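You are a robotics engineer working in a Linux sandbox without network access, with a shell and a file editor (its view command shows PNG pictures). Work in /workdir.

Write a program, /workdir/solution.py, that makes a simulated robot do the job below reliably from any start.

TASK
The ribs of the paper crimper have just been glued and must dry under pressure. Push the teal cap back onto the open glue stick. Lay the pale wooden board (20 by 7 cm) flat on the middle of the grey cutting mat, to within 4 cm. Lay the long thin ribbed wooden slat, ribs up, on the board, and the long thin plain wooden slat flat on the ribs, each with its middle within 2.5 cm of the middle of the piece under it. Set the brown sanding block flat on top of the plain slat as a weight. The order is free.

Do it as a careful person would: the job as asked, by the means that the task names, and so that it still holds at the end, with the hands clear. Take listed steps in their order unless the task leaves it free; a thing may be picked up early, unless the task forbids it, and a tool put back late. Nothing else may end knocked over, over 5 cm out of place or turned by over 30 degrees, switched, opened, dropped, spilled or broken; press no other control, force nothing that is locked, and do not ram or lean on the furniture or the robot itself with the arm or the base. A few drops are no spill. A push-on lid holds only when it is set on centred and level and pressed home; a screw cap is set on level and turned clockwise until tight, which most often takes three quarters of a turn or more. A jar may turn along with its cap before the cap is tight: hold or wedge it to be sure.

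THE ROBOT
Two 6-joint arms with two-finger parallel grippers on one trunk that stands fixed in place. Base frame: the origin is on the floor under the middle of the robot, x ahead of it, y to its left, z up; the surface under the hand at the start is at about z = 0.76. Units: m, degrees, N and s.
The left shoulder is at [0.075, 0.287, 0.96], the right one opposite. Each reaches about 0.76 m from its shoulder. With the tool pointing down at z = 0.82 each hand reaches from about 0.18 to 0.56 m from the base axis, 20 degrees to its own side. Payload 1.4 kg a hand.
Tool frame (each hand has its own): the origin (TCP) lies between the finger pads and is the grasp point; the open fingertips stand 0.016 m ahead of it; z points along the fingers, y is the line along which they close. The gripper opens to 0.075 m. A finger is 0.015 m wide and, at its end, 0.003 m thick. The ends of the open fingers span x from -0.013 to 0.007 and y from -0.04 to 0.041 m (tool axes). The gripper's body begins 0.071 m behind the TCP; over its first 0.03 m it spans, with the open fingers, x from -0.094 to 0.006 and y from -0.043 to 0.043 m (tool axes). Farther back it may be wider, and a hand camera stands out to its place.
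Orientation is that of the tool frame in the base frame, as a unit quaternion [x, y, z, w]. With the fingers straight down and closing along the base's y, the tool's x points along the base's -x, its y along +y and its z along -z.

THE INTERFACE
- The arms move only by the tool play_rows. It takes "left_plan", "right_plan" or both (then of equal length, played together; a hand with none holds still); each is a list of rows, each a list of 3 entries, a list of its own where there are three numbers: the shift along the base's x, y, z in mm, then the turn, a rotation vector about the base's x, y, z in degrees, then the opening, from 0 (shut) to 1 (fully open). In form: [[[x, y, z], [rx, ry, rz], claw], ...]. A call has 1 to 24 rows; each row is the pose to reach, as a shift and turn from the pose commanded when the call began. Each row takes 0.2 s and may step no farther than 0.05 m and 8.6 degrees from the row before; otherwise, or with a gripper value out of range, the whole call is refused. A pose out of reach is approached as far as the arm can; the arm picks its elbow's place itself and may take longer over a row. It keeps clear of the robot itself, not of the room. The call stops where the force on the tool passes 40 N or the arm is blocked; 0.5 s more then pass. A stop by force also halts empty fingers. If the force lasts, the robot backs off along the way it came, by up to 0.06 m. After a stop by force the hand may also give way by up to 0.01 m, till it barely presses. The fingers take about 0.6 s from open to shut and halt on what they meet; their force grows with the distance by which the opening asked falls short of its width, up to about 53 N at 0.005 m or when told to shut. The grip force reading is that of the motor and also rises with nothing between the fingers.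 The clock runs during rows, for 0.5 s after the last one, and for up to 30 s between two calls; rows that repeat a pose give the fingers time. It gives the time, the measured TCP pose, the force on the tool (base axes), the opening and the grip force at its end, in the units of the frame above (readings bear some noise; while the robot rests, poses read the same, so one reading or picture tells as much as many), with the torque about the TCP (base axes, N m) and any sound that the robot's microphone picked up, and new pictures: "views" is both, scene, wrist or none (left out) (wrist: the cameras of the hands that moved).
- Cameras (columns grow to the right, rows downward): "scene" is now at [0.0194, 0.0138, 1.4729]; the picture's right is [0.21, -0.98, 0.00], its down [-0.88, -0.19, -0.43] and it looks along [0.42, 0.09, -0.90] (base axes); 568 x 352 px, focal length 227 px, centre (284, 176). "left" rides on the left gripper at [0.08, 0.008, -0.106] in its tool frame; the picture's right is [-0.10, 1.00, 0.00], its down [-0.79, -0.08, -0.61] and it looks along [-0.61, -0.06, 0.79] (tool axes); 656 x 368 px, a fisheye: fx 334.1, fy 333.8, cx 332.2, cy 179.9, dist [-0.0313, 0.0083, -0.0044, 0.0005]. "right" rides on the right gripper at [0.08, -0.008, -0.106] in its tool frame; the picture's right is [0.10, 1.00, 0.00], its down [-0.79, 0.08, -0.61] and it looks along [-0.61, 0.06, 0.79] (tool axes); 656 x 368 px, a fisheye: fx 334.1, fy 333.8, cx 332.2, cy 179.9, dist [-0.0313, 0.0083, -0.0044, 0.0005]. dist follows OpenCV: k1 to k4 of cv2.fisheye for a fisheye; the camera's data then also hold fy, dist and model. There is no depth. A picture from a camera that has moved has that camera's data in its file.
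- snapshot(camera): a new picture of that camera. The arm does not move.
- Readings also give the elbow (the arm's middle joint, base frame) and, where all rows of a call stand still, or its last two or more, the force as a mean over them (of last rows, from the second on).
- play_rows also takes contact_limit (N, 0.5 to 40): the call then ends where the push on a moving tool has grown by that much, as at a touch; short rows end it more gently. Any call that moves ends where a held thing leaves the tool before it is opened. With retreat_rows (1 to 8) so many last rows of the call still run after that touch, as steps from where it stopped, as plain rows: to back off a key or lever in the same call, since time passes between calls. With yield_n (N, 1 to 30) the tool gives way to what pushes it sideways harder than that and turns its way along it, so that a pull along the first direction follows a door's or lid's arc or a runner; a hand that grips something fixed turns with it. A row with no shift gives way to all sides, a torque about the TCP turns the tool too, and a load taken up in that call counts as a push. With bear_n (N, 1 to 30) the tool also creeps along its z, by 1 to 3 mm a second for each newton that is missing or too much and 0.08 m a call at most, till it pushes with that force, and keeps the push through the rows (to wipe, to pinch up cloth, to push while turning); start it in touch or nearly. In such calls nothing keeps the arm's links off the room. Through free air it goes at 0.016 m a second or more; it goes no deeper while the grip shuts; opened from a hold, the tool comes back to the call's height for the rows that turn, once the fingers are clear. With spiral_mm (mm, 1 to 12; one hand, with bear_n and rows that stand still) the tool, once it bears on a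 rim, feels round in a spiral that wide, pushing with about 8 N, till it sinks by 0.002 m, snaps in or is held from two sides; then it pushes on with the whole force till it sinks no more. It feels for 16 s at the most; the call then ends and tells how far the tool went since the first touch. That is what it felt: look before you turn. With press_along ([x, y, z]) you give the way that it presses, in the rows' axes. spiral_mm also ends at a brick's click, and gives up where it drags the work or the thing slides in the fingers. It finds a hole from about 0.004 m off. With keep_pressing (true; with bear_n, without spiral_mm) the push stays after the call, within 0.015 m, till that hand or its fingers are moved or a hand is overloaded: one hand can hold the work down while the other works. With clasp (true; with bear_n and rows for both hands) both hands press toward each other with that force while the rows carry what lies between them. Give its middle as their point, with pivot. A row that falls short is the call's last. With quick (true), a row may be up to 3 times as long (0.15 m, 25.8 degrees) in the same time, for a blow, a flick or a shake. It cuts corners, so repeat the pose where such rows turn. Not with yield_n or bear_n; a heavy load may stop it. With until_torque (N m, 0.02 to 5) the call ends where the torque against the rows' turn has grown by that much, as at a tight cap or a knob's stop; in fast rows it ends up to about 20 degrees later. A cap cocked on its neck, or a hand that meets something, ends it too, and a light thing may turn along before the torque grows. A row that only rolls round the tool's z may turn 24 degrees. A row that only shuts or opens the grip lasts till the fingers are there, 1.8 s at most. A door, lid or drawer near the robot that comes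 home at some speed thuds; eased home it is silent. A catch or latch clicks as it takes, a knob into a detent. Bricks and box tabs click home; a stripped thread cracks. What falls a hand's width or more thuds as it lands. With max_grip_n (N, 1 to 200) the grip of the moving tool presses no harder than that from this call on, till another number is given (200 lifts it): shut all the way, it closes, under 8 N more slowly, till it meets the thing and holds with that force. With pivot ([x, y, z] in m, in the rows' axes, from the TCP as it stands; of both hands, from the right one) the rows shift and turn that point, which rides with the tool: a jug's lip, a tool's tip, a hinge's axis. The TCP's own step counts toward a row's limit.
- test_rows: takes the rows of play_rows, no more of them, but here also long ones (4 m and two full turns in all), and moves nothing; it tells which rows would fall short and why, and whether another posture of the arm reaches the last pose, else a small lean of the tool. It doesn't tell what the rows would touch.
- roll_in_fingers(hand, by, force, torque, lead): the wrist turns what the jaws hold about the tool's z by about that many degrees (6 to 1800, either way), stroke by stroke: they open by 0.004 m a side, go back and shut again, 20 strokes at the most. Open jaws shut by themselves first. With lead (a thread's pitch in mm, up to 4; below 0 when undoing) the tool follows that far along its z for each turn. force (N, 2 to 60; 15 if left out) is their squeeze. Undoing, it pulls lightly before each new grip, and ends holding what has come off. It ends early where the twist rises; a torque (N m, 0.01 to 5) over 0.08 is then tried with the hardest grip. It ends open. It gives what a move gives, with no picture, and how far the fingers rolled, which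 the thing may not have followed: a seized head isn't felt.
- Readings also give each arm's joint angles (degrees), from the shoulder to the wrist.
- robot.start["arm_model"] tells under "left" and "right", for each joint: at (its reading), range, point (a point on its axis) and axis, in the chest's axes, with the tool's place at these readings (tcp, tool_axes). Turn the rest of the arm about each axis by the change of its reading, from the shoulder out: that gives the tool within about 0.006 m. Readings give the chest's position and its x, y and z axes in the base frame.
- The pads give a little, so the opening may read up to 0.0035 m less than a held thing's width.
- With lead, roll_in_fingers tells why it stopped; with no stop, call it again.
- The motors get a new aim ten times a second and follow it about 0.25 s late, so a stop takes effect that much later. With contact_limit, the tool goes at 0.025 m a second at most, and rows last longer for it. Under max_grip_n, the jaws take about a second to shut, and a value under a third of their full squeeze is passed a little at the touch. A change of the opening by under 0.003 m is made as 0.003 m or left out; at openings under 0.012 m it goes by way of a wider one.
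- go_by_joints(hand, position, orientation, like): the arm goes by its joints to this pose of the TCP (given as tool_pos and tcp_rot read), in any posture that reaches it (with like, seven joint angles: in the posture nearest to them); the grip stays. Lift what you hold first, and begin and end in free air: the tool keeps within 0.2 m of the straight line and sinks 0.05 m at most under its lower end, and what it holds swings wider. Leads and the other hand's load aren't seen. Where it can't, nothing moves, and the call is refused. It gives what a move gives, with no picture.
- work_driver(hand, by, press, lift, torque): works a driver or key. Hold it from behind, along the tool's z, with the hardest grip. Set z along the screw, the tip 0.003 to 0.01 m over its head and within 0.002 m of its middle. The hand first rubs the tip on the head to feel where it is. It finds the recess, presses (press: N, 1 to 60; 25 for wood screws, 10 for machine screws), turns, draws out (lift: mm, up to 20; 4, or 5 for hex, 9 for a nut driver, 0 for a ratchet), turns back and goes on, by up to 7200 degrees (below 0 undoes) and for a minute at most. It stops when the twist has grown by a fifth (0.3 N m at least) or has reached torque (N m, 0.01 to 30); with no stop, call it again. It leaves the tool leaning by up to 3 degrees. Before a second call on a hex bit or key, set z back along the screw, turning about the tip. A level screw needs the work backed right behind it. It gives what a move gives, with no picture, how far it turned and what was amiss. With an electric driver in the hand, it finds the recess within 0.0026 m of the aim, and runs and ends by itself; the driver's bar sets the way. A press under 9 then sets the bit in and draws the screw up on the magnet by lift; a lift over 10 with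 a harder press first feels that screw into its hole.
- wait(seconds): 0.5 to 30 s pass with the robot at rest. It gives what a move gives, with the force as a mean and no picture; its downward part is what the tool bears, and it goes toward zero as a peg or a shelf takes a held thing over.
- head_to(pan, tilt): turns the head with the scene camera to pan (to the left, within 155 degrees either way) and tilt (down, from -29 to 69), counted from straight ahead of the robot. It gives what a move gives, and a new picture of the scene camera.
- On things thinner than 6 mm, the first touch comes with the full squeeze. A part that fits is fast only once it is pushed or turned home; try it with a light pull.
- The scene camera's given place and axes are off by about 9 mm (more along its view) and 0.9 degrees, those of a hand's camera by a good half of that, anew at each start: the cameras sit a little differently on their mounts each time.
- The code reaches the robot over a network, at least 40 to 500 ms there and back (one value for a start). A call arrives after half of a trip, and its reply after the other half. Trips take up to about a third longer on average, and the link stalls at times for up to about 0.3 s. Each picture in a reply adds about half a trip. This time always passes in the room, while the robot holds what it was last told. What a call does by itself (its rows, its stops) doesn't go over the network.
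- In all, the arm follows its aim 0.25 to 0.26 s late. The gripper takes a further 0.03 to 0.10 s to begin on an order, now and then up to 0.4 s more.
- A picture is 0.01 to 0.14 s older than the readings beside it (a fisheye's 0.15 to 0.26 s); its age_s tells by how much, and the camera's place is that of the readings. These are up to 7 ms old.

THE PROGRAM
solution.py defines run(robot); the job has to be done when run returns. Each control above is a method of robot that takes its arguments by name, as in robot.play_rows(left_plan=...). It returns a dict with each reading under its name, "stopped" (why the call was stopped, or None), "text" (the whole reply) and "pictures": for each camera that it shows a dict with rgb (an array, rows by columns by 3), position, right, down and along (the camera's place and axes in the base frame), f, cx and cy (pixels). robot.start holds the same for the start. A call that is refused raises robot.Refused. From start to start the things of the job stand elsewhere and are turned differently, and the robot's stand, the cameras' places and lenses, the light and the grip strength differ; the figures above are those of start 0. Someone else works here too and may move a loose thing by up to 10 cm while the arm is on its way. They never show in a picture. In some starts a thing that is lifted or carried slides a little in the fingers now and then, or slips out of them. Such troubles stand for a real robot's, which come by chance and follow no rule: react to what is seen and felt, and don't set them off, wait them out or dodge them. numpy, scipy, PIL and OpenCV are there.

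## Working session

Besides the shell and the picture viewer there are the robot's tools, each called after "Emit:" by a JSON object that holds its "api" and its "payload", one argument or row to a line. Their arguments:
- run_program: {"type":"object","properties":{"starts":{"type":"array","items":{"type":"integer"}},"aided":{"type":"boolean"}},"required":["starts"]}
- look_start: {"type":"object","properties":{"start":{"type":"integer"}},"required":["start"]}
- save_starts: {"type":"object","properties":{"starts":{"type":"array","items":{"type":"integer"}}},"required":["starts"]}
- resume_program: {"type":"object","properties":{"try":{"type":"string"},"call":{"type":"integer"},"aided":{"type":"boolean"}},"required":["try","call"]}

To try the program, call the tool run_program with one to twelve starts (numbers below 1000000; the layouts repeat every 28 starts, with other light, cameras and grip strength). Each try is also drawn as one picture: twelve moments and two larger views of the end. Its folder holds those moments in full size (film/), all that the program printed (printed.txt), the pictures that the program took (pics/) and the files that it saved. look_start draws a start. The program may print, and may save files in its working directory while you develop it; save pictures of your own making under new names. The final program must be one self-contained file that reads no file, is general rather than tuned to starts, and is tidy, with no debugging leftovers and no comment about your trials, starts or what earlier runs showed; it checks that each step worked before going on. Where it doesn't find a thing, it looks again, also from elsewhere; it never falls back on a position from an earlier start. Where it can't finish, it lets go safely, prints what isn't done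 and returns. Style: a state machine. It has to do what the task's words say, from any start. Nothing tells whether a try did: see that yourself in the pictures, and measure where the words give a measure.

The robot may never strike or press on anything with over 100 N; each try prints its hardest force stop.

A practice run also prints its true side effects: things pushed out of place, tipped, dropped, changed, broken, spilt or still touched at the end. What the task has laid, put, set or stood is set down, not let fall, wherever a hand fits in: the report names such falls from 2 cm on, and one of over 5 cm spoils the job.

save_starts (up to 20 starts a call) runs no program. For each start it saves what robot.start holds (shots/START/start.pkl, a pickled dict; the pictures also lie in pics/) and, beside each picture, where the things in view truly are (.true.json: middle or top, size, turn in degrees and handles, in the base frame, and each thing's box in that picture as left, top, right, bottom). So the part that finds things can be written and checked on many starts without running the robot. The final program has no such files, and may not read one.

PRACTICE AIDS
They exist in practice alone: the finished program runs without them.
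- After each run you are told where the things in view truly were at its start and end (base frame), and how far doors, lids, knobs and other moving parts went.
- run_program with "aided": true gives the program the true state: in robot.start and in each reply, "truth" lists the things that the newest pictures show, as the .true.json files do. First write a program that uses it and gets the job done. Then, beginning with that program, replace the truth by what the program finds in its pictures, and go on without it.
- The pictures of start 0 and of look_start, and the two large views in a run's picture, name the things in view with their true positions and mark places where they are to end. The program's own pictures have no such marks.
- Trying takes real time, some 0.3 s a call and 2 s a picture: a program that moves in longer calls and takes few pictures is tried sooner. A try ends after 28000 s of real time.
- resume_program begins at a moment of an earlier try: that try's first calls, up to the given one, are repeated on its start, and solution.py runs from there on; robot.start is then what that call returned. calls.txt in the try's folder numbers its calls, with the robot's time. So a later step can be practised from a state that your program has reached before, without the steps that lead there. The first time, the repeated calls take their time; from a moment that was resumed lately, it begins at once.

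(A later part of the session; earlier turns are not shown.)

```bash
cd /workdir; cat src/e_planning.py
```

```text
# ---------------------------------------------------------------- planning

HOVER = 0.04
SAFE_HEIGHT = 0.875
CARRY_GAP = 0.022
LEG_LENGTH = 0.13
CAP_TILT = 15
TILTS = (0, 8, 14, 20, 25, 30, 35, 40, 45)
PAD_MIDDLE = np.array([-0.001, 0, 0.01])
TIP_CORNERS = np.array([[7.1, 1.7, 12.9], [5.0, 0, 15.7], [-6.4, 0, 16.1]]) / 1000
TIP_SKIN = 0.0014
BOARD_TOLERANCE = 0.036
STICK_LEEWAY = 0.037
OVERHANG_ROOM = 0.025
MOST_SWING = 8
DETOUR_COST = 6.0
CLIMB_COST = 4.0


class Trouble(Exception):
    """A step did not work."""


@dataclass
class Body:
    """Points in the tool's frame, each with the room that it needs, and how far it sinks if a held thing slips."""

    points: np.ndarray
    margins: np.ndarray
    sags: np.ndarray = 0.0

    @staticmethod
    def of_hand(opening):
        z = np.array([16, 8, 0, -10, -20, -32, -45, -58, -70])
        back, thick = np.interp(-z, (-16, 23, 70), (-7, -36, -72)), np.interp(-z, (-16, 14, 58), (3, 7, 24))
        finger = np.concatenate([np.stack([7 + k * (back - 7), thick, z], 1) for k in (0, 0.5, 1)]) / 1000
        fingers = np.r_[on_finger(finger, 1, opening), on_finger(finger, -1, opening)]
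        housing = combinations(np.linspace(-0.094, 0.01, 5), np.linspace(-0.046, 0.046, 5), (-0.071, -0.105))
        camera = np.array([[0.05, 0, -0.125], [0.086, 0, -0.113]])
        return Body(np.r_[fingers, housing, camera],
                    np.r_[0.0055 - 0.08 * fingers[:, 2], np.full(len(housing), 0.014), 0.03, 0.032])

    def carrying(self, thing, held):
        cloud = held.apply(thing.cloud)
        return Body(np.r_[self.points, cloud], np.r_[self.margins, np.full(len(cloud), 0.01)],
                    np.r_[0 * self.margins, 0.5 * norm(cloud - PAD_MIDDLE)])


def tips_below(axes, opening):
    """How far the fingertips reach under the TCP."""
    tips = np.r_[on_finger(TIP_CORNERS, 1, opening), on_finger(TIP_CORNERS, -1, opening)]
    return TIP_SKIN - (axes[..., 2, :] @ tips.T).min(-1)


def ways_to_hold(thing, leaning):
    """Tool poses in the thing's frame, and how awkward each is."""
    reach = max(thing.length / 2 - (0.013 if thing.width < 0.03 else 0.035), 0)
    offsets = np.linspace(-reach, reach, 1 + 2 * round(reach / 0.015))
    yaws = np.arange(-180, 180, 15) if thing.round else (0, 180)
    steepest = np.degrees(np.arcsin(min((thing.height - 0.003) / thing.width, 0.33))) if leaning else 0
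    yaw, tilt, lean, offset = combinations(yaws, TILTS, np.unique(steepest * np.linspace(-1, 1, 7)), offsets).T
    axes = tool_axes(yaw, tilt, lean)
    places = offset[:, None] * X - axes @ PAD_MIDDLE
    places[:, 2] = np.where(lean == 0, thing.tips_at, 0.001) + tips_below(axes, thing.opening)
    droop = offset / (0.08 if thing.width < 0.03 else 0.2 * thing.length)
    return Pose(places, axes), droop ** 2 + ((tilt - 14) / 20) ** 2 + (lean / 8) ** 2


def rate(arm, tools, body, obstacles):
    """Cost of coming down to each tool pose; infinite where the arm or the hand doesn't get there."""
    spare = np.minimum(arm.joints_for(tools)[1], arm.joints_for(tools.shifted(HOVER * Z))[1])
    cost = np.full(spare.shape, np.inf)
    within = spare > 2
    points = tools[within].apply(body.points)
    room = np.full(points.shape[:-1], 1.0)
    for obstacle in [*obstacles, arm.platform()]:
        room = np.minimum(room, np.maximum(obstacle.gap(points), points[..., 2] - obstacle.top))
    room = (room - body.margins).min(-1)
    cost[within] = np.where(room > 0, (4 / spare[within]) ** 2 + 2 * np.maximum(1 - room / 0.012, 0), np.inf)
    return cost


def in_the_way(thing, others):
    return [other for other in others if other.name != thing.name and other.top > thing.bottom + 0.0025]


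@dataclass
class Transfer:
    """Which arm takes which thing how, and where it puts it."""

    arm: Arm
    thing: Thing
    grasp: Pose
    target: Pose
    cost: float

    @property
    def body(self):
        return Body.of_hand(self.thing.width).carrying(self.thing, self.grasp.inverse())


class Picks:
    """The ways in which the arms can take a thing where it lies; with no pose, anywhere."""

    def __init__(self, arms, thing, others, leaning=False):
        self.thing, self.hand = thing, Body.of_hand(thing.opening)
        grasps, awkward = ways_to_hold(thing, leaning)
        self.options = []
        for arm in arms:
            cost = awkward
            if thing.pose is not None:
                cost = cost + rate(arm, thing.pose @ grasps, self.hand, in_the_way(thing, others))
            if np.isfinite(cost).any():
                self.options.append((arm, grasps[np.isfinite(cost)], cost[np.isfinite(cost)]))

    def to(self, target, others):
        """The transfers to the target, cheapest first."""
        placed = self.thing.at(target)
        obstacles = in_the_way(placed, others)
        if any(placed.gap_to(obstacle) < 0.01 for obstacle in obstacles):
            return []
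        transfers = []
        for (arm, grasps, cost), flip in itertools.product(self.options, (0,) if placed.round else (0, 180)):
            pose = target.turned(Z, flip)
            cost = cost + rate(arm, pose @ grasps, self.hand, obstacles)
            transfers += [Transfer(arm, self.thing, grasps[k], pose, cost[k]) for k in np.argsort(cost)[:3] if cost[k] < np.inf]
        return sorted(transfers, key=lambda transfer: transfer.cost)

    def cost_to(self, target, others):
        return min((transfer.cost for transfer in self.to(target, others)), default=np.inf)


def capping_transfers(arms, cap, stick, others):
    """Transfers of the cap to its seat; the cap's own turn is free."""
    picks, transfers = Picks(arms, cap, others), []
    seats = Pose(stick.pose.p + SEAT * Z, turn(Z, np.arange(-180, 180, 15)))
    for arm, grasps, costs in picks.options:
        for k in np.argsort(costs)[:60]:
            tools = seats @ grasps[k]
            tipped = seats @ tipped_cap(grasps[k], CAP_TILT) @ grasps[k]
            cost = costs[k] + sum(rate(arm, poses, picks.hand, []) for poses in (tools, tools.shifted(-0.05 * Z), tipped))
            cost += (wrap(tool_angles(grasps[k].R)[0] + seats.yaw - bearing(stick.pose.p - arm.base)) / 25) ** 2
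            if cost.min() < np.inf:
                transfers.append(Transfer(arm, cap, grasps[k], seats[cost.argmin()], cost.min()))
    return sorted(transfers, key=lambda transfer: transfer.cost)


def tipped_cap(grasp, degrees):
    """The cap's own turn about the middle of its rim when the hand is tilted farther."""
    return Pose(np.zeros(3), turn(grasp.R[:, 1], -degrees))


def stack_on(board_pose):
    """The four pieces as they are to lie."""
    bottoms = np.cumsum([0] + [thing.height for thing in STACK])
    return [thing.at(board_pose.shifted(bottom * Z)) for thing, bottom in zip(STACK, bottoms)]


def lane(board_pose):
    """The room that the stack needs."""
    return replace(BOARD, length=RIBBED.length + 0.01, width=BOARD.width + 0.03, pose=board_pose)


def stick_spots(mat, stick, home, board, loose):
    """Where the glue stick might stand while the stack is built, with the cost of taking it there and home."""
    along, across = board.R[:, 0], board.R[:, 1] * np.sign((home - board.p) @ board.R[:, 1])
    spots = [(0.0, stick)]
    shifts = [(1, STICK_LEEWAY * across)] + [(2, 0.12 * across + ahead * along) for ahead in (0, -0.07, 0.07)]
    for transfers, shift in shifts:
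        standing = stick.at(Pose(home + shift, stick.pose.R))
        if on_mat(mat, standing.pose.p, 0.015) and all(standing.gap_to(thing) > 0.01 for thing in loose):
            spots.append((transfers * DETOUR_COST, standing))
    room_at_home = lane(board).gap(home + STICK_LEEWAY * across) > 0.005
    return spots[:3] if room_at_home else []


def plan_layout(arms, mat, scene, level, stick_home):
    """Where the board is to lie and where the glue stick is to stand, so that all that is left can be stacked."""
    stick = scene[STICK.name]
    boards = [(0.0, scene[BOARD.name].pose, level)] if level else []
    if level < 2:
        shifts = [np.zeros(3), *(radius * heading(angle) for radius in (0.014, 0.026) for angle in range(0, 360, 45))]
        boards += [(DETOUR_COST * level + (norm(shift) / 0.022) ** 2 + (yaw / 60) ** 2, Pose(mat.p + shift, turn(Z, yaw)), 0)
                   for shift in shifts for yaw in range(-90, 90, 10)]
    layouts = []
    for cost, board, done in boards:
        cost += DETOUR_COST / 2 * sum(lane(board).gap_to(scene[thing.name]) < 0 for thing in STACK[max(done, 1):])
        layouts += [(cost + more, board, done, standing)
                    for more, standing in stick_spots(mat, stick, stick_home, board, [scene[thing.name] for thing in STACK])]
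    direct = [Picks(arms, scene[thing.name], [stick]) for thing in STACK]
    regrasped = [Picks(arms, thing, []) for thing in STACK]
    least = [min([DETOUR_COST] + [cost.min() for _, _, cost in picks.options]) for picks in direct]
    rated, bound = [], np.inf
    for cost, board, done, standing in sorted(layouts, key=lambda layout: layout[0]):
        cost, obstacle, moves = cost + sum(least[done:]), [replace(standing, length=0.031, width=0.031)], []
        for k, placed in list(enumerate(stack_on(board)))[done:]:
            if cost < bound:
                transfers = direct[k].to(placed.pose, obstacle)
                step = transfers[0].cost if transfers else np.inf
                if step > DETOUR_COST + least[k]:
                    step = min(step, DETOUR_COST + least[k] + regrasped[k].cost_to(placed.pose, obstacle))
                cost += step - least[k]
                moves += transfers[:1]
        if cost < bound:
            rated.append((cost, board, standing, moves))
            bound = min(bound, cost + CLIMB_COST)
    best, best_cost = None, np.inf
    for cost, board, standing, moves in sorted(rated, key=lambda layout: layout[0])[:30]:
        for move in moves:
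            if cost < best_cost and climbs(move, standing, mat):
                cost += CLIMB_COST
        if cost < best_cost:
            best, best_cost = (board, standing), cost
    if best is None:
        raise Trouble("there is no way to build the stack")
    return best


def climbs(transfer, stick, mat):
    """Whether the thing would have to be carried over the glue stick."""
    way, cost = whole_route(transfer, [stick], mat)
    return cost == np.inf or (way @ transfer.grasp.inverse()).p[:, 2].max() > MAT_TOP + 0.07


def homing_transfers(arms, stick, home, others):
    """Transfers that take the glue stick back to where it stood, or as near as there is room."""
    picks, transfers = Picks(arms, stick, others), []
    for radius, angle in [(0, 0), *combinations((0.02, STICK_LEEWAY), range(0, 360, 30))]:
        target = Pose(home + radius * heading(angle), stick.pose.R)
        transfers += [replace(transfer, cost=transfer.cost + radius / 0.03) for transfer in picks.to(target, others)[:1]]
    return sorted(transfers, key=lambda transfer: transfer.cost)


def parking_transfers(arms, mat, thing, others, board):
    """Transfers to free spots on the mat from which the thing can go onto the stack later."""
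    final = next(placed for placed in stack_on(board) if placed.name == thing.name)
    stick = [other for other in others if other.name == STICK.name]
    picks = Picks(arms, thing, others, leaning=True)
    spots = []
    for x, y, yaw in combinations(*(np.arange(0.04 - half, half - 0.03, 0.03) for half in MAT_HALF), range(0, 180, 15)):
        spot = mat @ level_pose(x, y, 0, yaw)
        spots.append((apart(spot, thing.pose) / 0.15 + abs(wrap(spot.yaw - thing.pose.yaw, 180)) / 90, thing.at(spot)))
    neighbours = [other for other in others if other.name != thing.name] + ([] if thing.name == BOARD.name else [lane(board)])
    transfers, tried = [], 0
    for effort, parked in sorted(spots, key=lambda spot: spot[0]):
        overhang = (abs(mat.inverse().apply(parked.pose.apply(parked.corners))[:, :2]) - MAT_HALF).max()
        if overhang > thing.length / 8 or any(parked.gap_to(other) < 0.02 for other in neighbours):
            continue
        there = picks.to(parked.pose, others)
        onward = Picks(arms, parked, others).cost_to(final.pose, stick) if there else np.inf
        transfers += [replace(transfer, cost=transfer.cost + effort + min(onward, 50)) for transfer in there[:1]]
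        tried += 1 if onward == np.inf else 8
        if tried > 400:
            break
    return sorted(transfers, key=lambda transfer: transfer.cost)


def route(arm, start, goal, body, obstacles, floor, mat):
    """A low, short and free way between two tool poses, by one point between; with its cost.

    The poses begin and end straight over `start` and `goal`, as high as is needed there.
    """
    first, last = (np.r_[pose.p, tool_angles(pose.R)] for pose in (start, goal))
    for end in (first, last):
        facing = bearing(end[:3] - arm.base)
        end[3] = facing + wrap(end[3] - facing)
    asides = [np.zeros(3), *(radius * heading(angle) for radius in (0.06, 0.12, 0.19) for angle in range(0, 360, 45))]
    vias = (first + last) / 2 + np.array([[*aside, yaw, tilt, 0] for aside in asides
                                          for yaw, tilt in ((0, 0), (25, 0), (-25, 0), (50, 0), (-50, 0), (0, 12))])[:, None]
    u = np.linspace(0, 1, 16)[:, None]
    ways = np.concatenate([first + u * (vias - first), vias + u[1:] * (last - vias)], 1)
    poses = Pose(ways[..., :3], tool_axes(*np.moveaxis(ways[..., 3:], -1, 0)))
    points = poses.apply(body.points)
    travel = np.cumsum(norm(np.diff(points, axis=1, prepend=points[:, :1])).max(-1), 1)
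    margins = body.margins + np.minimum(0.3 * np.minimum(travel, travel[:, -1:] - travel), 0.012)[..., None]
    needed = np.full(margins.shape, floor)
    for obstacle in [*obstacles, arm.platform()]:
        over = obstacle.top + np.maximum(CARRY_GAP, body.margins) + body.sags * (obstacle.name == STICK.name)
        needed = np.where(obstacle.gap(points) < margins, np.maximum(needed, over), needed)
    heights = poses.p[..., 2] + np.maximum(needed - points[..., 2], 0).max(-1)
    ramps = 1.5 * np.maximum(abs(travel[:, :, None] - travel[:, None]) - 0.015, 0)
    heights = (heights[:, None] - ramps).max(-1)
    heights = np.minimum(np.maximum.accumulate(heights, 1), np.maximum.accumulate(heights[:, ::-1], 1)[:, ::-1])
    poses = Pose(np.dstack([poses.p[..., :2], heights]), poses.R)
    costs = 30 * (heights - ways[..., 2]).max(1) + 3 * travel[:, -1] + (vias[:, 0, 4] - vias[0, 0, 4]) / 30
    if mat is not None:
        costs += 10 * np.maximum(abs(mat.inverse().apply(points)[..., :2]) - MAT_HALF, 0).max((2, 3)).mean(1)
    spare = arm.joints_for(poses)[1]
    costs[spare.min(1) < min(0.5, arm.joints_for(start)[1] - 0.5)] = np.inf
    return poses[costs.argmin()], costs.min()


def carrying_route(transfer, start, goal, others, mat):
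    obstacles = [other for other in others if other.name != transfer.thing.name]
    return route(transfer.arm, start, goal, transfer.body, obstacles, MAT_TOP + CARRY_GAP, mat)


def drawing_out(transfer, others):
    """The level shift that takes the thing from under the platform, which overhangs the table."""
    thing, arm = transfer.thing, transfer.arm
    along = thing.pose.R[:, 0] * np.sign(thing.pose.R[0, 0])
    shifts = np.array([distance * way for distance in np.arange(0, 0.15, 0.01) for way in (along, unit(along + X), X)])
    poses = thing.pose.shifted(shifts)[:]
    clear = arm.platform().gap(poses.apply(thing.corners)).min(-1) > OVERHANG_ROOM
    if not clear[0]:
        clear &= rate(arm, poses @ transfer.grasp, transfer.body, in_the_way(thing, others)) < np.inf
    return shifts[clear.argmax()]


def whole_route(transfer, others, mat):
    start = transfer.thing.pose.shifted(drawing_out(transfer, others))
    return carrying_route(transfer, start @ transfer.grasp, transfer.target @ transfer.grasp, others, mat)


def legs(start, way, thing):
    """The way in stretches after each of which the thing in the hand is worth another look."""
    steps = way.minus(Pose(np.r_[[start.p], way.p[:-1]], np.r_[[start.R], way.R[:-1]]))
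    travel = np.cumsum(norm(steps[:, :3]) + np.radians(norm(steps[:, 3:])) * thing.length / 4)
    leg = (0.999 * travel / (travel[-1] + 1e-9) * np.ceil(travel[-1] / LEG_LENGTH)).astype(int)
    return [way[leg == k] for k in np.unique(leg)]


def easiest(transfers, others, mat):
    """The transfer that is best with its way counted in; None if none has a way."""
    best, best_cost = None, np.inf
    for k, transfer in enumerate(transfers[:16]):
        if best is None or (k < 6 and transfer.cost < best_cost - 2):
            cost = transfer.cost + whole_route(transfer, others, mat)[1]
            if cost < best_cost:
                best, best_cost = transfer, cost
    return best


def viewpoint(arm, point, yaw):
    """A pose high over all things from which the hand's camera sees the point well; None if there is none."""
    to_face = wrap(bearing(point - arm.base) - yaw)
    turned, tilt, distance = combinations((0, 0.5, 1), range(0, 41, 5), np.arange(0.24, 0.5, 0.02)).T
    axes = tool_axes(yaw + turned * to_face, tilt)
    sight = arm.mount.R @ turn(X, 13) @ Z
    poses = Pose(point - rotate(axes, arm.mount.p + distance[:, None] * sight), axes)
    fits = (arm.joints_for(poses)[1] > 4) & (poses.p[:, 2] > SAFE_HEIGHT + 0.02)
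    costs = np.where(fits, distance / 0.04 + tilt / 20 + turned * abs(to_face) / 30, np.inf)
    return poses[costs.argmin()] if fits.any() else None


def lookouts(mat):
    """Points for the hands to look at: the two sides of the mat, its middle, and all round it."""
    rings = ((0.12, (0, 180)), (0.03, (0, 180)), (0.24, range(0, 360, 45)))
    return [mat.apply(radius * heading(angle)) for radius, angles in rings for angle in angles]


def seated_grasp(thing, tool, planned):
    """The tool's pose in the thing's frame once the shut pads have squared and centred the thing."""
    measured = thing.pose.inverse() @ tool
    yaw, _, lean = tool_angles(planned.R)
    axes = tool_axes(yaw, tool_angles(measured.R)[1], lean)
    across = heading(yaw + 90)
    return Pose(measured.p - across * (across @ (measured.p + axes @ PAD_MIDDLE)), axes)


def swing(thing, grasp, first):
    """How far a flat thing has turned between the pads since it was first grasped."""
    return 0.0 if thing.round else to_rotvec(first.R.T @ grasp.R)[1]


def unswung(thing, grasp, first):
    """The grasp that a thing which has swung comes back to as it lands on a bare top."""
    pads = Pose(PAD_MIDDLE, np.eye(3))
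    return grasp @ pads.turned(Y, -swing(thing, grasp, first)) @ pads.inverse()


def displacement(before, after):
    """How far the ends of a thing have moved."""
    askew = 0 if before.round else norm(np.cross(before.pose.R[:, 0], after.pose.R[:, 0]))
    return norm(before.pose.p - after.pose.p) + askew * before.length / 2


def stacked(scene, mat):
    """How many pieces lie as they should, from the board up."""
    if BOARD.name not in scene or apart(scene[BOARD.name].pose, mat) > BOARD_TOLERANCE or scene[BOARD.name].bottom > MAT_TOP + 0.001:
        return 0
    for level, (aside, askew) in enumerate(((0.012, 10), (0.005, 2.5), (0.0065, 15)), 1):
        if STACK[level].name not in scene:
            return level
        offset = place_on(scene, level).inverse() @ scene[STACK[level].name].pose
        if (abs(offset.p) > (0.016, aside, 0.001)).any() or abs(wrap(offset.yaw, 180)) > askew:
            return level
    return len(STACK)


def place_on(scene, level):
    """Where the piece of this level belongs, on the pieces as they lie."""
    under = scene[STACK[level - 1].name]
    place = under.pose.shifted(under.height * Z)
    if STACK[level] is BLOCK:
        across = place.R[:, 1]
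        place = place.shifted(0.6 * across * (across @ (scene[RIBBED.name].pose.p - place.p)))
    return place
```

```bash
cd /workdir; cat src/a_geometry.py src/c_0things.py src/f_motion.py
```

```text
import itertools
from contextlib import suppress
from dataclasses import dataclass, replace
from enum import Enum, auto
from functools import cached_property, partial

import cv2
import numpy as np
from scipy.ndimage import maximum_filter1d, uniform_filter1d
from scipy.spatial.transform import Rotation

X, Y, Z = np.eye(3)

# ---------------------------------------------------------------- geometry
# Metres and degrees. Rotations and poses may be stacked along leading axes.


def turn(axis, degrees):
    """Rotation matrix about a unit axis."""
    x, y, z = axis
    cross = np.array([[0, -z, y], [z, 0, -x], [-y, x, 0]])
    angle = np.radians(degrees)[..., None, None]
    return np.eye(3) + np.sin(angle) * cross + (1 - np.cos(angle)) * (cross @ cross)


def from_rotvec(degrees):
    return Rotation.from_rotvec(np.radians(degrees)).as_matrix()


def to_rotvec(matrix):
    return np.degrees(Rotation.from_matrix(matrix).as_rotvec())


def transpose(matrix):
    return np.swapaxes(matrix, -1, -2)


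def rotate(matrix, vector):
    return (matrix @ np.asarray(vector)[..., None])[..., 0]


def norm(vectors):
    return np.linalg.norm(vectors, axis=-1)


def unit(vectors):
    return vectors / (norm(vectors)[..., None] + 1e-12)


def heading(degrees):
    """Level unit vector."""
    return turn(Z, degrees)[..., 0]


def bearing(vector):
    return np.degrees(np.arctan2(vector[..., 1], vector[..., 0]))


def wrap(degrees, period=360):
    return (degrees + period / 2) % period - period / 2


def combinations(*values):
    """Every combination of the values, as rows."""
    return np.array(list(itertools.product(*values)), float)


def tool_axes(yaw, tilt, lean=0.0):
    """Fingers down, tipped by `tilt` toward the heading `yaw`, closing across that heading."""
    return turn(Z, yaw) @ turn(X, lean) @ turn(Y, -tilt) @ np.diag([-1.0, 1.0, -1.0])


def tool_angles(axes):
    """Yaw, tilt and lean of a tool."""
    yaw, lean, pitch = Rotation.from_matrix(axes @ np.diag([-1.0, 1.0, -1.0])).as_euler("ZXY", degrees=True)
    return np.array([yaw, -pitch, lean])


@dataclass(frozen=True, eq=False)
class Pose:
    p: np.ndarray
    R: np.ndarray

    def __matmul__(self, other):
        return Pose(self.p + rotate(self.R, other.p), self.R @ other.R)

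    def __getitem__(self, index):
        shape = np.broadcast_shapes(self.p.shape[:-1], self.R.shape[:-2])
        return Pose(np.broadcast_to(self.p, shape + (3,))[index], np.broadcast_to(self.R, shape + (3, 3))[index])

    def then(self, pose):
        """These stacked poses and one more."""
        return Pose(np.r_[self.p, [pose.p]], np.r_[self.R, [pose.R]])

    def inverse(self):
        return Pose(-rotate(transpose(self.R), self.p), transpose(self.R))

    def apply(self, points):
        return np.asarray(points) @ transpose(self.R) + (self.p if self.p.ndim == 1 else self.p[..., None, :])

    def shifted(self, shift):
        return Pose(self.p + shift, self.R)

    def turned(self, axis, degrees):
        """Turned about one of its own axes."""
        return Pose(self.p, self.R @ turn(axis, degrees))

    def nudged(self, step):
        """Moved by a shift and a rotation vector in the parent's axes."""
        return Pose(self.p + step[..., :3], from_rotvec(step[..., 3:6]) @ self.R)

    def minus(self, other):
        return np.concatenate([self.p - other.p, to_rotvec(self.R @ transpose(other.R))], -1)

    @property
    def yaw(self):
        return bearing(self.R[..., 0])


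def level_pose(x, y, z, yaw):
    return Pose(np.array([x, y, z], float), turn(Z, yaw))


def apart(a, b):
    """Level distance between two poses."""
    return norm((a.p - b.p)[..., :2])


def jacobian(function, x, steps):
    value = function(x)
    columns = [(function(x + e) - value) / h for e, h in zip(np.diag(steps), steps)]
    return value, np.stack(columns, -1)


POSE_STEPS = np.array([1e-5] * 3 + [1e-3] * 3)


# ---------------------------------------------------------------- things

TABLE_TOP = 0.760
MAT_TOP = 0.762
MAT_HALF = np.array([0.161, 0.237])
# Hues: redness and its spread, blueness and its spread.
WOOD, RIBS, CORK = (0.01, 0.04, -0.33, 0.09), (0.06, 0.06, -0.41, 0.11), (0.22, 0.065, -0.32, 0.16)
TEAL, PURPLE = (-0.4, 0.16, 0.0, 0.25), (0.4, 0.16, 0.55, 0.19)


@dataclass(frozen=True, eq=False)
class Thing:
    """A box or an upright cylinder. Its pose is the middle of its underside, x along its length."""

    name: str
    length: float
    width: float
    height: float
    hue: tuple = None
    tips_at: float = 0.0
    opening: float = 0.0
    squeeze: float = 0.0
    pose: Pose = None

    def at(self, pose):
        return replace(self, pose=pose)

    @property
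    def round(self):
        return self.length == self.width

    @property
    def slat(self):
        return self.length > 10 * self.width

    @property
    def half(self):
        return np.array([self.length, self.width]) / 2

    @property
    def bottom(self):
        return self.pose.p[2]

    @property
    def top(self):
        return self.bottom + self.height

    @cached_property
    def cloud(self):
        """Points that fill the underside, in the thing's own frame."""
        if self.round:
            return heading(np.arange(0, 360, 30)) * self.width / 2
        return combinations(*(np.linspace(-half, half, 2 + int(half / 0.008)) for half in self.half), [0])

    @cached_property
    def corners(self):
        """Those of the underside, counterclockwise."""
        if self.round:
            return heading(np.arange(0, 360, 12)) * self.width / 2
        return np.array([(1, 1, 0), (-1, 1, 0), (-1, -1, 0), (1, -1, 0)]) * [*self.half, 0]

    def gap(self, points):
        """Level distance of points from the outline, below zero inside it."""
        local = abs((points - self.pose.p) @ self.pose.R[:, :2])
        if self.round:
            return norm(local) - self.width / 2
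        beyond = local - self.half
        return norm(np.maximum(beyond, 0)) + np.minimum(beyond.max(-1), 0)

    def gap_to(self, other):
        return min(self.gap(other.pose.apply(other.cloud)).min(), other.gap(self.pose.apply(self.cloud)).min())

    def hides(self, eye, points, margin=0.002):
        """Whether the thing stands between the eye and each of the points."""
        to_local = self.pose.inverse()
        start = to_local.apply(eye) - self.height / 2 * Z
        ray = to_local.apply(points) - self.height / 2 * Z - start + 1e-9
        half = np.array([*self.half, self.height / 2]) + [margin, margin, 0]
        near, far = (-np.sign(ray) * half - start) / ray, (np.sign(ray) * half - start) / ray
        return np.maximum(near.max(-1), 0) < np.minimum(far.min(-1), 0.998)


BOARD = Thing("board", 0.2, 0.06, 0.012, WOOD, tips_at=0.002, opening=0.075, squeeze=50)
RIBBED = Thing("ribbed slat", 0.292, 0.02, 0.005, RIBS, tips_at=0.0, opening=0.038, squeeze=50)
PLAIN = Thing("plain slat", 0.292, 0.02, 0.003, WOOD, tips_at=0.0, opening=0.038, squeeze=50)
BLOCK = Thing("sanding block", 0.11, 0.062, 0.03, CORK, tips_at=0.005, opening=0.075, squeeze=40)
CAP = Thing("cap", 0.025, 0.025, 0.024, TEAL, tips_at=0.007, opening=0.045, squeeze=30)
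STICK = Thing("glue stick", 0.025, 0.025, 0.094, TEAL, tips_at=0.06, opening=0.045, squeeze=20)
STACK = (BOARD, RIBBED, PLAIN, BLOCK)
THINGS = STACK + (STICK, CAP)
KINDS = {thing.name: thing for thing in THINGS}

# Heights on the glue stick: the cap's rim when it is home, the top of the neck, the top of the glue.
SEAT, NECK, TIP = 0.070, 0.081, 0.089
OPEN_STICK = replace(STICK, height=TIP, hue=PURPLE)
PLATFORM = Thing("the robot's own platform", 0.33, 0.9, 0.85, pose=level_pose(0, 0, 0, 0))


def covered(eye, points, things, margin):
    """Which of the points some thing hides from the eye."""
    return np.any([np.zeros(points.shape[:-1], bool)] + [thing.hides(eye, points, margin) for thing in things], 0)


def on_mat(mat, points, margin=0.0):
    return (abs((points - mat.p) @ mat.R[:, :2]) < MAT_HALF - margin).all(-1)


def resting(thing, mat, others):
    """The thing at the height of what lies under its middle."""
    on_the_mat = on_mat(mat, thing.pose.apply(thing.cloud)).mean() > 0.25
    lower = [piece.name for piece in STACK[:list(KINDS).index(thing.name)]]
    tops = [other.top for other in others if other.name in lower and other.gap(thing.pose.p) < 0 and other.top < thing.bottom + 0.013]
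    return thing.at(level_pose(*thing.pose.p[:2], max([MAT_TOP if on_the_mat else TABLE_TOP] + tops), thing.pose.yaw))


# ---------------------------------------------------------------- moving

FAST, CAREFUL, SLOW = 0.022, 0.012, 0.003
PARKED = {"left": Pose(np.array([0.22, 0.44, 1.0]), tool_axes(30, 10)),
          "right": Pose(np.array([0.25, -0.34, 1.02]), tool_axes(-5, 10))}


class Driver:
    """Moves the arms, keeping track of what each was last told."""

    def __init__(self, robot, arms):
        self.robot, self.arms = robot, arms
        self.heard = ""

    def read(self, reply):
        for arm in self.arms:
            arm.read(reply)
        self.heard += str(reply.get("heard") or "")

    def play(self, arm, aims, **options):
        steps = arm.forward(np.array(aims)).minus(arm.forward(arm.aim))
        rows = [[(1000 * step[:3]).tolist(), step[3:].tolist(), float(arm.claw)] for step in steps]
        reply = self.robot.play_rows(**{f"{arm.name}_plan": rows}, views="none", **options)
        self.read(reply)
        arm.aim = aims[-1]
        if reply["stopped"] or "out of reach" in reply["text"]:
            arm.aim = arm.joints
            raise Trouble(f"the {arm.name} arm was stopped: {reply['stopped'] or 'out of reach'}")

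    def settle(self):
        """Waits till the arms are at rest, since pictures are older than the readings."""
        for _ in range(4):
            before = [arm.joints for arm in self.arms]
            self.read(self.robot.wait(seconds=0.5))
            if all(abs(arm.joints - joints).max() < 0.3 for arm, joints in zip(self.arms, before)):
                break

    def follow(self, arm, poses, pace):
        """Goes through stacked tool poses at `pace` m a row, easing in and out and leading the joints' friction."""
        path = np.vstack([arm.joints, arm.joints_for(poses)[0]])
        tools = arm.forward(path)
        steps = tools[1:].minus(tools[:-1])
        turns = np.maximum(norm(steps[:, 3:]), 0.7 * abs(np.diff(path, axis=0)).max(1))
        marks = np.r_[0, np.cumsum(np.maximum(norm(steps[:, :3]) / pace, turns / min(3.8, 800 * pace)))]
        calls = int(marks[-1] // 22) + 1
        u = np.linspace(0, 1, max(3, int(marks[-1] / calls) + 2))[1:]
        for call in range(calls):
            times = marks[-1] * (call + u - 0.6 * np.sin(2 * np.pi * u) / (2 * np.pi)) / calls
            aims, lead, before = [], arm.aim - arm.joints, arm.joints
            for joints in np.stack([np.interp(times, marks, column) for column in path.T], 1):
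                lead, before = np.clip(lead + 5 * (joints - before), -JOINT_LAG, JOINT_LAG), joints
                aims.append(joints + lead)
            self.play(arm, aims + aims[-1:])

    def line(self, arm, goal, pace):
        start = arm.pose
        self.follow(arm, start.nudged(np.linspace(0, 1, 13)[1:, None] * goal.minus(start)), pace)

    def reach(self, arm, goal, pace):
        """Goes along a line, and makes up for what the joints' friction leaves undone."""
        self.line(arm, goal, pace)
        for _ in range(3):
            if norm(arm.pose.p - goal.p) > 0.0018:
                aim = arm.aim + 0.8 * (arm.joints_for(goal)[0] - arm.joints)
                self.play(arm, [(arm.aim + aim) / 2, aim, aim])

    def steer(self, arm, aim, pose):
        """Takes a new aim, corrected so as to keep the tool straight over the pose."""
        drift = arm.joints - arm.joints_for(pose.shifted((arm.pose.p[2] - pose.p[2]) * Z))[0]
        aim = aim - 0.6 * drift
        self.play(arm, [(arm.aim + aim) / 2, aim, aim])

    def lower(self, arm, pose, more):
        """Lowers the aim by some metres more, wherever the tool gets to."""
        self.steer(arm, arm.inverse(arm.forward(arm.aim).shifted(-more * Z)), pose)

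    def press(self, arm, pose, more):
        """Presses straight down by some newtons more."""
        tool, points, axes = arm.chain(arm.joints)
        self.steer(arm, arm.aim + np.degrees(np.cross(axes, tool.p - points) @ (-more * Z) / JOINT_STIFFNESS), pose)

    def relax(self, arm):
        """Takes back a push."""
        aim = arm.joints + np.clip(arm.aim - arm.joints, -JOINT_LAG, JOINT_LAG)
        self.play(arm, [arm.aim + (aim - arm.aim) * u for u in (0.3, 0.6, 1, 1)])

    def touch_down(self, arm, goal, deepest):
        """Lowers the hand to the goal and on, till it is held up; gives how far over the goal that is."""
        self.line(arm, goal.shifted(-0.003 * Z), SLOW)
        for depth in np.arange(0.003, deepest, 0.002):
            over = arm.pose.p[2] - goal.p[2]
            if over + depth > 0.002 and (over < 0.0015 or depth > 0.008):
                return over
            self.lower(arm, goal, 0.002)
        raise Trouble("the hand finds nothing to rest on")

    def grip(self, arm, opening, squeeze=None):
        arm.claw = min(opening / FULL_OPENING, 1.0)
        self.play(arm, [arm.aim] * 3, **({"max_grip_n": squeeze} if squeeze else {}))
```

```bash
cd /workdir; cat src/g_sight.py; cat dev/o.sh; grep '^==\|^!!' runs/022_start63/out.txt | head -100
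```

```text
# ---------------------------------------------------------------- keeping track

HEAD_POSES = ((0, 58), (-12, 52), (12, 64), (12, 48), (-12, 66))
WORK_REACH, MOVE_REACH = 0.36, 0.13
BLIND_ZONE = replace(PLATFORM, length=PLATFORM.length + 0.06)


def mat_border(mat):
    """Strips along the mat's edges, where from afar its colour and the table's blend into that of wood."""
    return [Thing("border", 2 * MAT_HALF[1 - k % 2], 0.022, 0.005, pose=mat @ level_pose(*MAT_HALF[k % 2] * heading(90 * k), 90 * k + 90))
            for k in range(4)]


@dataclass
class Sighting:
    """A guess at a thing's place, and how the picture bears it out."""

    guess: Thing
    fit: Fit

    @staticmethod
    def of(view, guess, others):
        return Sighting(guess, fit_lying(view, guess, others))

    @property
    def support(self):
        """The fit's support, counted in as many marks as it takes to know the thing."""
        return self.fit.support / (11 + 60 * self.guess.length)

    @property
    def thing(self):
        return self.guess.at(slid(self.guess, self.fit.x))

    @property
    def shows_end(self):
        """Without an end in sight, the thing might lie anywhere along its length."""
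        return np.linalg.inv(self.fit.information + np.eye(3))[0, 0] < 0.004 ** 2

    @property
    def clear(self):
        return self.shows_end and self.fit.share > (0.55 if self.guess.hue is CORK else 0.73)

    def blended(self, view):
        """Between the guess and the fit; the nearer the camera, the more the fit counts."""
        scale = np.array([1, 1, np.degrees(2 / self.guess.length)])
        known = np.diag((0.0015 * scale) ** 2)
        noise = np.diag((0.0005 * (view.grain(self.guess.pose.p) / 0.0006) ** 2 * scale) ** 2)
        noise += np.linalg.inv(self.fit.information + np.diag((1 / scale) ** 2))
        precision = np.linalg.inv(known + noise)
        step = self.fit.x if self.fit.x @ precision @ self.fit.x > 9 else known @ precision @ self.fit.x
        return self.guess.at(slid(self.guess, step))


class Sight:
    """What the pictures have shown of the mat and the things."""

    def __init__(self, driver):
        self.driver = driver
        self.mat = None
        self.scene, self.whites = {}, {}
        self.doubted, self.ruled_out = set(KINDS), []
        self.capped = False

    def missing(self):
        return sorted(self.doubted)

    def things(self, held=None):
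        return list({**self.scene, held.name: held}.values() if held else self.scene.values())

    def note_capped(self):
        self.capped = True
        self.doubted.discard(CAP.name)
        del self.scene[CAP.name]

    def note_placed(self, thing):
        self.scene[thing.name] = thing
        self.doubted.discard(thing.name)

    def note_lost(self, thing):
        """The thing has left the hand at this pose, and may lie under it."""
        fallen = thing.at(level_pose(*thing.pose.p[:2], MAT_TOP, thing.pose.yaw))
        self.scene[thing.name] = resting(fallen, self.mat, [other for other in self.things() if other.name != thing.name])
        self.doubted.add(thing.name)

    def survey(self):
        """Looks with the head, from more sides while something is missing."""
        for pan, tilt in HEAD_POSES:
            view = View(self.driver.robot.head_to(pan=pan, tilt=tilt)["pictures"]["scene"])
            if self.place_head(view):
                self.balance(view, "scene", self.things())
                self.update(view)
                if not self.missing():
                    break
        if self.mat is None:
            raise Trouble("the cutting mat is not found")

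    def place_head(self, view):
        mat = self.mat or find_mat(view)
        fit = register(view, mat, HEAD_DOUBT, self.things(), search=True)
        if fit.agreeing < 80 or fit.share < 0.6:
            return False
        self.mat, view.pose = mat, view.pose.nudged(fit.x)
        return True

    def hand_view(self, arm, held=None):
        """A picture of the hand's camera, placed by the mat in it."""
        self.driver.settle()
        view = View(self.driver.robot.snapshot(camera=arm.name)["pictures"][arm.name])
        if held is None and arm.finger_fits < 4:
            arm.fit_fingers(view)
        arm.hide_hand(view)
        if arm.finger_fits:
            arm.learn(view, self.mat, self.things(held))
        self.balance(view, arm.name, self.things(held))
        return view

    def look(self, arm):
        view = self.hand_view(arm)
        if arm.calibrated:
            self.update(view)

    def look_in_hand(self, arm, thing, grasp):
        """Looks with a hand that holds the thing; gives the tool's pose in the thing's frame."""
        view = self.hand_view(arm, thing.at(arm.pose @ grasp.inverse()))
        tool = view.pose @ arm.camera_in_tool().inverse()
        grasp = fit_held(view, thing, tool, grasp, [other for other in self.things() if other.name != thing.name])
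        self.update(view, thing.at(tool @ grasp.inverse()))
        return grasp

    def balance(self, view, camera, things):
        white = mat_white(view, self.mat, things)
        if white is not None:
            self.whites[camera] = white
        view.balance(self.whites.get(camera, np.ones(3)))

    def update(self, view, held=None):
        """Checks each thing against the picture, and seeks those that are not where they were."""
        for kind in (STICK, CAP, BLOCK, BOARD, PLAIN, RIBBED):
            if (held and held.name == kind.name) or (kind is CAP and self.capped):
                continue
            others = [BLIND_ZONE, *(thing for thing in self.things(held) if thing.name != kind.name)]
            if kind.slat and not view.close:
                others += mat_border(self.mat)
            found = self.locate(view, OPEN_STICK if kind is STICK and not self.capped else kind, others)
            if found:
                self.note_placed(kind.at(found.pose))
            elif kind.name not in self.doubted:
                self.doubted.add(kind.name)
                self.ruled_out += [self.scene[kind.name]] * view.close

    def locate(self, view, kind, others):
        """The thing where the picture shows it, or where it was if that can't be seen; None if it is gone."""
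        last = kind.at(self.scene[kind.name].pose if kind.name in self.scene else self.mat)
        sure = kind.name not in self.doubted
        enough = 0.7 if kind is RIBBED else 1
        best = kept = Sighting.of(view, last, others)
        well_seen = view.faces(last.pose.p)
        borne_out = kept.support > 1 and kept.fit.share > 0.93 if well_seen and not kind.round else kept.fit.share > 0.6
        if not (sure and borne_out):
            guesses = candidates(view, last, MOVE_REACH, 20, others)
            if not sure:
                guesses += candidates(view, kind.at(self.mat), WORK_REACH, 90, others)
            least = max(enough, 1.05 * kept.support + 0.2) if sure else enough
            for guess in guesses:
                for sighting in self.clear_sightings(view, guess, last if sure else None, others):
                    if sighting.support > least and self.credible(view, sighting.thing, others):
                        best, least = sighting, sighting.support
        if best is not kept:
            turned = 0 if kind.round else wrap(best.thing.pose.yaw - last.pose.yaw, 180)
            return kind.at(level_pose(*best.thing.pose.p, last.pose.yaw + turned))
        if kept.support < -0.5 and kept.fit.share < 0.35:
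            return None
        if not (sure or kind.name in self.scene and kept.support > enough and kept.clear and self.credible(view, last, others)):
            return None
        return kept.blended(view) if well_seen and kept.fit.share > 0.55 and kept.fit.agreeing >= 12 else last

    def clear_sightings(self, view, guess, last, others):
        """A slat's ends are sought along its length; if none shows, it is left abreast of its last place."""
        def sighted(thing, along=0.0):
            return Sighting.of(view, resting(thing.at(slid(thing, (along, 0, 0))), self.mat, others), others)

        first = sighted(guess)
        if not guess.slat or first.support <= 0 or (first.clear and first.fit.share > 0.93):
            return [first] if first.clear else []
        clear = [sighting for sighting in (sighted(first.thing, along) for along in np.arange(-0.06, 0.061, 0.02)) if sighting.clear]
        if clear or last is None:
            return clear
        abreast = sighted(first.thing, first.thing.pose.inverse().apply(last.pose.p)[0])
        return [abreast] if abreast.fit.share > 0.9 else []

    def credible(self, view, thing, others):
        """The head's view does not count where a closer one has found nothing."""
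        mirage = any(gone.name == thing.name and gone.gap(thing.pose.p) < 0.005 for gone in self.ruled_out)
        return has_its_hue(view, thing, others) and (view.close or not mirage)


# o.sh run from to : lines of out.txt
sed -n "${2:-1},${3:-9999}p" /workdir/runs/$1/out.txt | sed 's/  */ /g; s/array(//g' | cut -c1-230
== cap right tilt -0 lean 0 off -0 cost 0.7 [ 0.349 -0.046  0.762] -45 -> [ 0.296 -0.049  0.832] -15 12s t=45 call 12
== board left tilt 35 lean 0 off -23 cost 1.4 [ 0.514 -0.085  0.762] -75 -> [0.523 0.004 0.762] -10 36s t=126 call 55
== ribbed slat right tilt 35 lean 0 off -66 cost 2.0 [ 0.653 -0.282  0.76 ] -135 -> [0.522 0.004 0.774] 170 17s t=199 call 89
== plain slat left tilt 20 lean 0 off -19 cost 0.4 [0.327 0.073 0.76 ] -135 -> [0.522 0.004 0.779] 170 65s t=285 call 136
!! carry Trouble('the plain slat has swung in the fingers') call 157
== plain slat left tilt 20 lean 0 off -19 cost 0.4 [0.327 0.073 0.76 ] -135 -> [0.523 0.004 0.779] 170 38s t=378 call 171
!! carry Trouble('the plain slat has swung in the fingers') call 198
!! recover Trouble('there is no way to carry the plain slat') call 199
!! recover Trouble('there is no way to carry the plain slat') call 200
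!! recover Trouble('there is no way to carry the plain slat') call 201
!! recover Trouble('there is no way to carry the plain slat') call 202
!! recover Trouble('there is no way to carry the plain slat') call 203
!! recover Trouble('there is no way to carry the plain slat') call 204
!! recover Trouble('there is no way to carry the plain slat') call 205
!! recover Trouble('there is no way to carry the plain slat') call 206
!! recover Trouble('there is no way to carry the plain slat') call 207
!! recover Trouble('there is no way to carry the plain slat') call 208
!! recover Trouble('there is no way to carry the plain slat') call 209
!! recover Trouble('there is no way to carry the plain slat') call 210
!! recover Trouble('there is no way to carry the plain slat') call 211
```

```bash
cd /workdir; grep -n '^==\|^!!' runs/022_start63/out.txt | head -8; ls runs/022_start63 runs/022_start63/film; cat dev/tracer.py
```

```text
4:== cap right tilt -0 lean 0 off -0 cost 0.7 [ 0.349 -0.046  0.762] -45 -> [ 0.296 -0.049  0.832] -15 12s t=45 call 12
19:== board left tilt 35 lean 0 off -23 cost 1.4 [ 0.514 -0.085  0.762] -75 -> [0.523 0.004 0.762] -10 36s t=126 call 55
30:== ribbed slat right tilt 35 lean 0 off -66 cost 2.0 [ 0.653 -0.282  0.76 ] -135 -> [0.522 0.004 0.774] 170 17s t=199 call 89
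44:== plain slat left tilt 20 lean 0 off -19 cost 0.4 [0.327 0.073 0.76 ] -135 -> [0.522 0.004 0.779] 170 65s t=285 call 136
51:!! carry Trouble('the plain slat has swung in the fingers') call 157
54:== plain slat left tilt 20 lean 0 off -19 cost 0.4 [0.327 0.073 0.76 ] -135 -> [0.523 0.004 0.779] 170 38s t=378 call 171
62:!! carry Trouble('the plain slat has swung in the fingers') call 198
63:!! recover Trouble('there is no way to carry the plain slat') call 199
runs/022_start63:
calls.txt
film
film.png
log.pkl
out.txt
pics
printed.txt
solution.py

runs/022_start63/film:
00_0s.png
01_22s.png
02_56s.png
03_81s.png
04_107s.png
05_145s.png
06_188s.png
07_227s.png
08_283s.png
09_341s.png
10_420s.png
11_488s.png


# ======================= development only
import pickle,time
np.set_printoptions(precision=3,suppress=True,linewidth=200)
NAMES={'scrap board':BOARD,'three-rib crimper slat':RIBBED,'spare slat':PLAIN,'sanding block':BLOCK,'glue stick':STICK,'glue stick cap':CAP}
OUT=open('out.txt','w'); LOG=[]; STATE=['']; TRUTH={}; LASTPIC={}; JOB=[]; CLOCK=[0,0]
def say(*a): print(*a,file=OUT,flush=True)
class Spy:
    def __init__(s,robot):
        s.r=robot; s.start=robot.start; s.Refused=robot.Refused; s.note(robot.start)
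    def note(s,r):
        s.fresh=[t['name'] for t in r.get('truth') or [] if 'centre' in t and 'size' in t]
        TRUTH.update({t['name']:t for t in r.get('truth') or [] if 'centre' in t and 'size' in t})
        LASTPIC.update(r.get('pictures') or {}); CLOCK[0]=r.get('time_s',CLOCK[0])
    def __getattr__(s,n):
        def call(**k):
            CLOCK[1]+=1; r=getattr(s.r,n)(**k); s.note(r); return r
        return call
def _true(name,S):
    k=next(k for k,v in NAMES.items() if v.name==name)
    if k not in TRUTH or 'cutting mat' not in TRUTH: return None
    t,m=TRUTH[k],TRUTH['cutting mat']; tm=level_pose(*m['centre'][:2],MAT_TOP,m['yaw'])
    return S.mat@level_pose(0,0,0,round((tm.yaw-S.mat.yaw)/180)*180)@tm.inverse()@level_pose(*t['centre'],t['yaw']),t.get('tilt',0)
def _err(th,S):
    r=_true(th.name,S)
    if r is None: return None
    c=th.pose.apply([0,0,(.089 if th.name==STICK.name else th.height)/2]); ax=np.eye(3) if th.round else r[0].R
    return np.r_[(c-r[0].p)@ax*1e3,0 if th.round else wrap(th.pose.yaw-r[0].yaw,180),r[1]]
def _wrap():
    for st in State:
        n=st.name.lower()
        if hasattr(Job,n):
            def w(self,f=getattr(Job,n),n=n):
                STATE[0]=n; t0=time.time(); JOB[:]=[self]
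                try: r=f(self)
                except Exception as e: say('!!',n,repr(e),'call',CLOCK[1]); raise
                if n=='decide' and r is State.APPROACH:
                    t=self.transfer; a=tool_angles(t.grasp.R)
                    say(f'== {t.thing.name} {t.arm.name} tilt {a[1]:.0f} lean {a[2]:.0f} off {t.grasp.p[0]*np.cos(np.radians(a[0]))*1e3:.0f} cost {t.cost:.1f}',t.thing.pose.p,'%.0f'%t.thing.pose.yaw,'->',t.target.p,'%.0f'%t.target.yaw,'%.0fs'%(time.time()-t0),'t=%.0f call %d'%tuple(CLOCK))
                if n=='approach' and r is State.DECIDE: say('   disturbed',[(t.name,round(displacement(t,self.scene[t.name])*1e3)) for t in self.moved()])
                if n=='release':
                    t=self.transfer; e=_err(t.thing.at(t.target),self.sight)
                    if e is not None: say('   placed (target-true)',e.round(1))
                return r
            setattr(Job,n,w)
    def entry(S,cam,view,held,arm):
        pic=dict(LASTPIC[cam]); pic['rgb']=cv2.imencode('.png',np.asarray(pic['rgb'],np.uint8))[1].tobytes()
        e=dict(tag=STATE[0],cam=cam,pic=pic,T=dict(TRUTH),pose=(view.pose.p,view.pose.R),capped=S.capped,mat=(S.mat.p,S.mat.R),call=CLOCK[1],
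               scene={n:(t.pose.p,t.pose.R) for n,t in S.scene.items()},doubted=set(S.doubted),hidden=np.packbits(view.hidden>.5),whites=dict(S.whites),held=None)
        if arm:
            c=arm.camera_in_tool(); e.update(tool=(arm.pose.p,arm.pose.R),mount=(c.p,c.R),opening=arm.opening,joints=arm.joints)
            if held: g=JOB[0].transfer.grasp; e['held']=(held.name,g.p,g.R); e['exact']=True
        LOG.append(e); return len(LOG)-1
    NOTE=['']
    f3=Arm.learn
    def learn(self,view,mat,things):
        p0=self.pose; f=f3(self,view,mat,things); j=self.pose.minus(p0)
        NOTE[0]=f'{f.agreeing}/{f.expected} j{norm(j[:3])*1e3:.1f}'; return f
    Arm.learn=learn
    f4=Sight.hand_view
    def hv(self,arm,held=None):
        v=f4(self,arm,held); v.k=entry(self,arm.name,v,held,arm); v.cam=arm.name
        if not arm.calibrated: say('   look',v.k,arm.name[0],'uncalibrated',NOTE[0])
        return v
    Sight.hand_view=hv
    f6=Sight.place_head
    def ph(self,view):
        ok=f6(self,view); NOTE[0]=''
        if self.mat is not None: view.k=entry(self,'scene',view,None,None); view.cam='scene'
        if not ok: say('   head not placed')
        return ok
    Sight.place_head=ph
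    f5=Sight.update
    def up(self,view,held=None):
        before=dict(self.scene); f5(self,view,held); o=[]; j=JOB[0]
        for n,t in self.scene.items():
            if held and n==held.name: t=held
            elif n in before and displacement(before[n],t)>.006: o.append(f'~{n[:6]}{displacement(before[n],t)*1e3:.0f}')
            e=_err(t,self); cur=j.transfer and j.transfer.thing.name==n
            if e is not None and (cur or (abs(e)>[10,6,3.5,3,3]).any()): o.append(f'{"*" if cur else ""}{n[:6]}{e.round(1 if cur else 0)}')
        if held: o.append('op%.1f'%(j.transfer.arm.opening*1e3))
        say('   look',view.k,view.cam[0],STATE[0][:5],NOTE[0],*o,self.missing() or '')
    Sight.update=up
    f0=Driver.touch_down
    def td(self,arm,goal,deepest):
        r=f0(self,arm,goal,deepest); say('   touch',((arm.pose.p-goal.p)@turn(Z,tool_angles(goal.R)[0])*1e3).round(1),'aim depth %.1f'%((arm.true_pose(arm.aim).p[2]-goal.p[2])*1e3),'F',arm.force); return r
    Driver.touch_down=td
    f2=Driver.press
    def pr(self,arm,pose,more):
        f2(self,arm,pose,more); say('   press',((arm.pose.p-pose.p)@turn(Z,tool_angles(pose.R)[0])*1e3).round(1),(arm.aim-arm.joints).round(1)[1:4],'F',arm.force)
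    Driver.press=pr
    f1=Driver.read
    def rd(self,reply):
        f1(self,reply)
        if reply.get('heard') or reply.get('stopped'): say('   HEARD/STOP',STATE[0],reply.get('heard'),reply.get('stopped'),reply['time_s'],[a.force for a in self.arms],[a.opening for a in self.arms])
    Driver.read=rd
_wrap()
def run(robot):
    try: Job(Spy(robot)).run()
    finally: pickle.dump(LOG,open('log.pkl','wb')); say('end t=%.0f call %d'%tuple(CLOCK))
```

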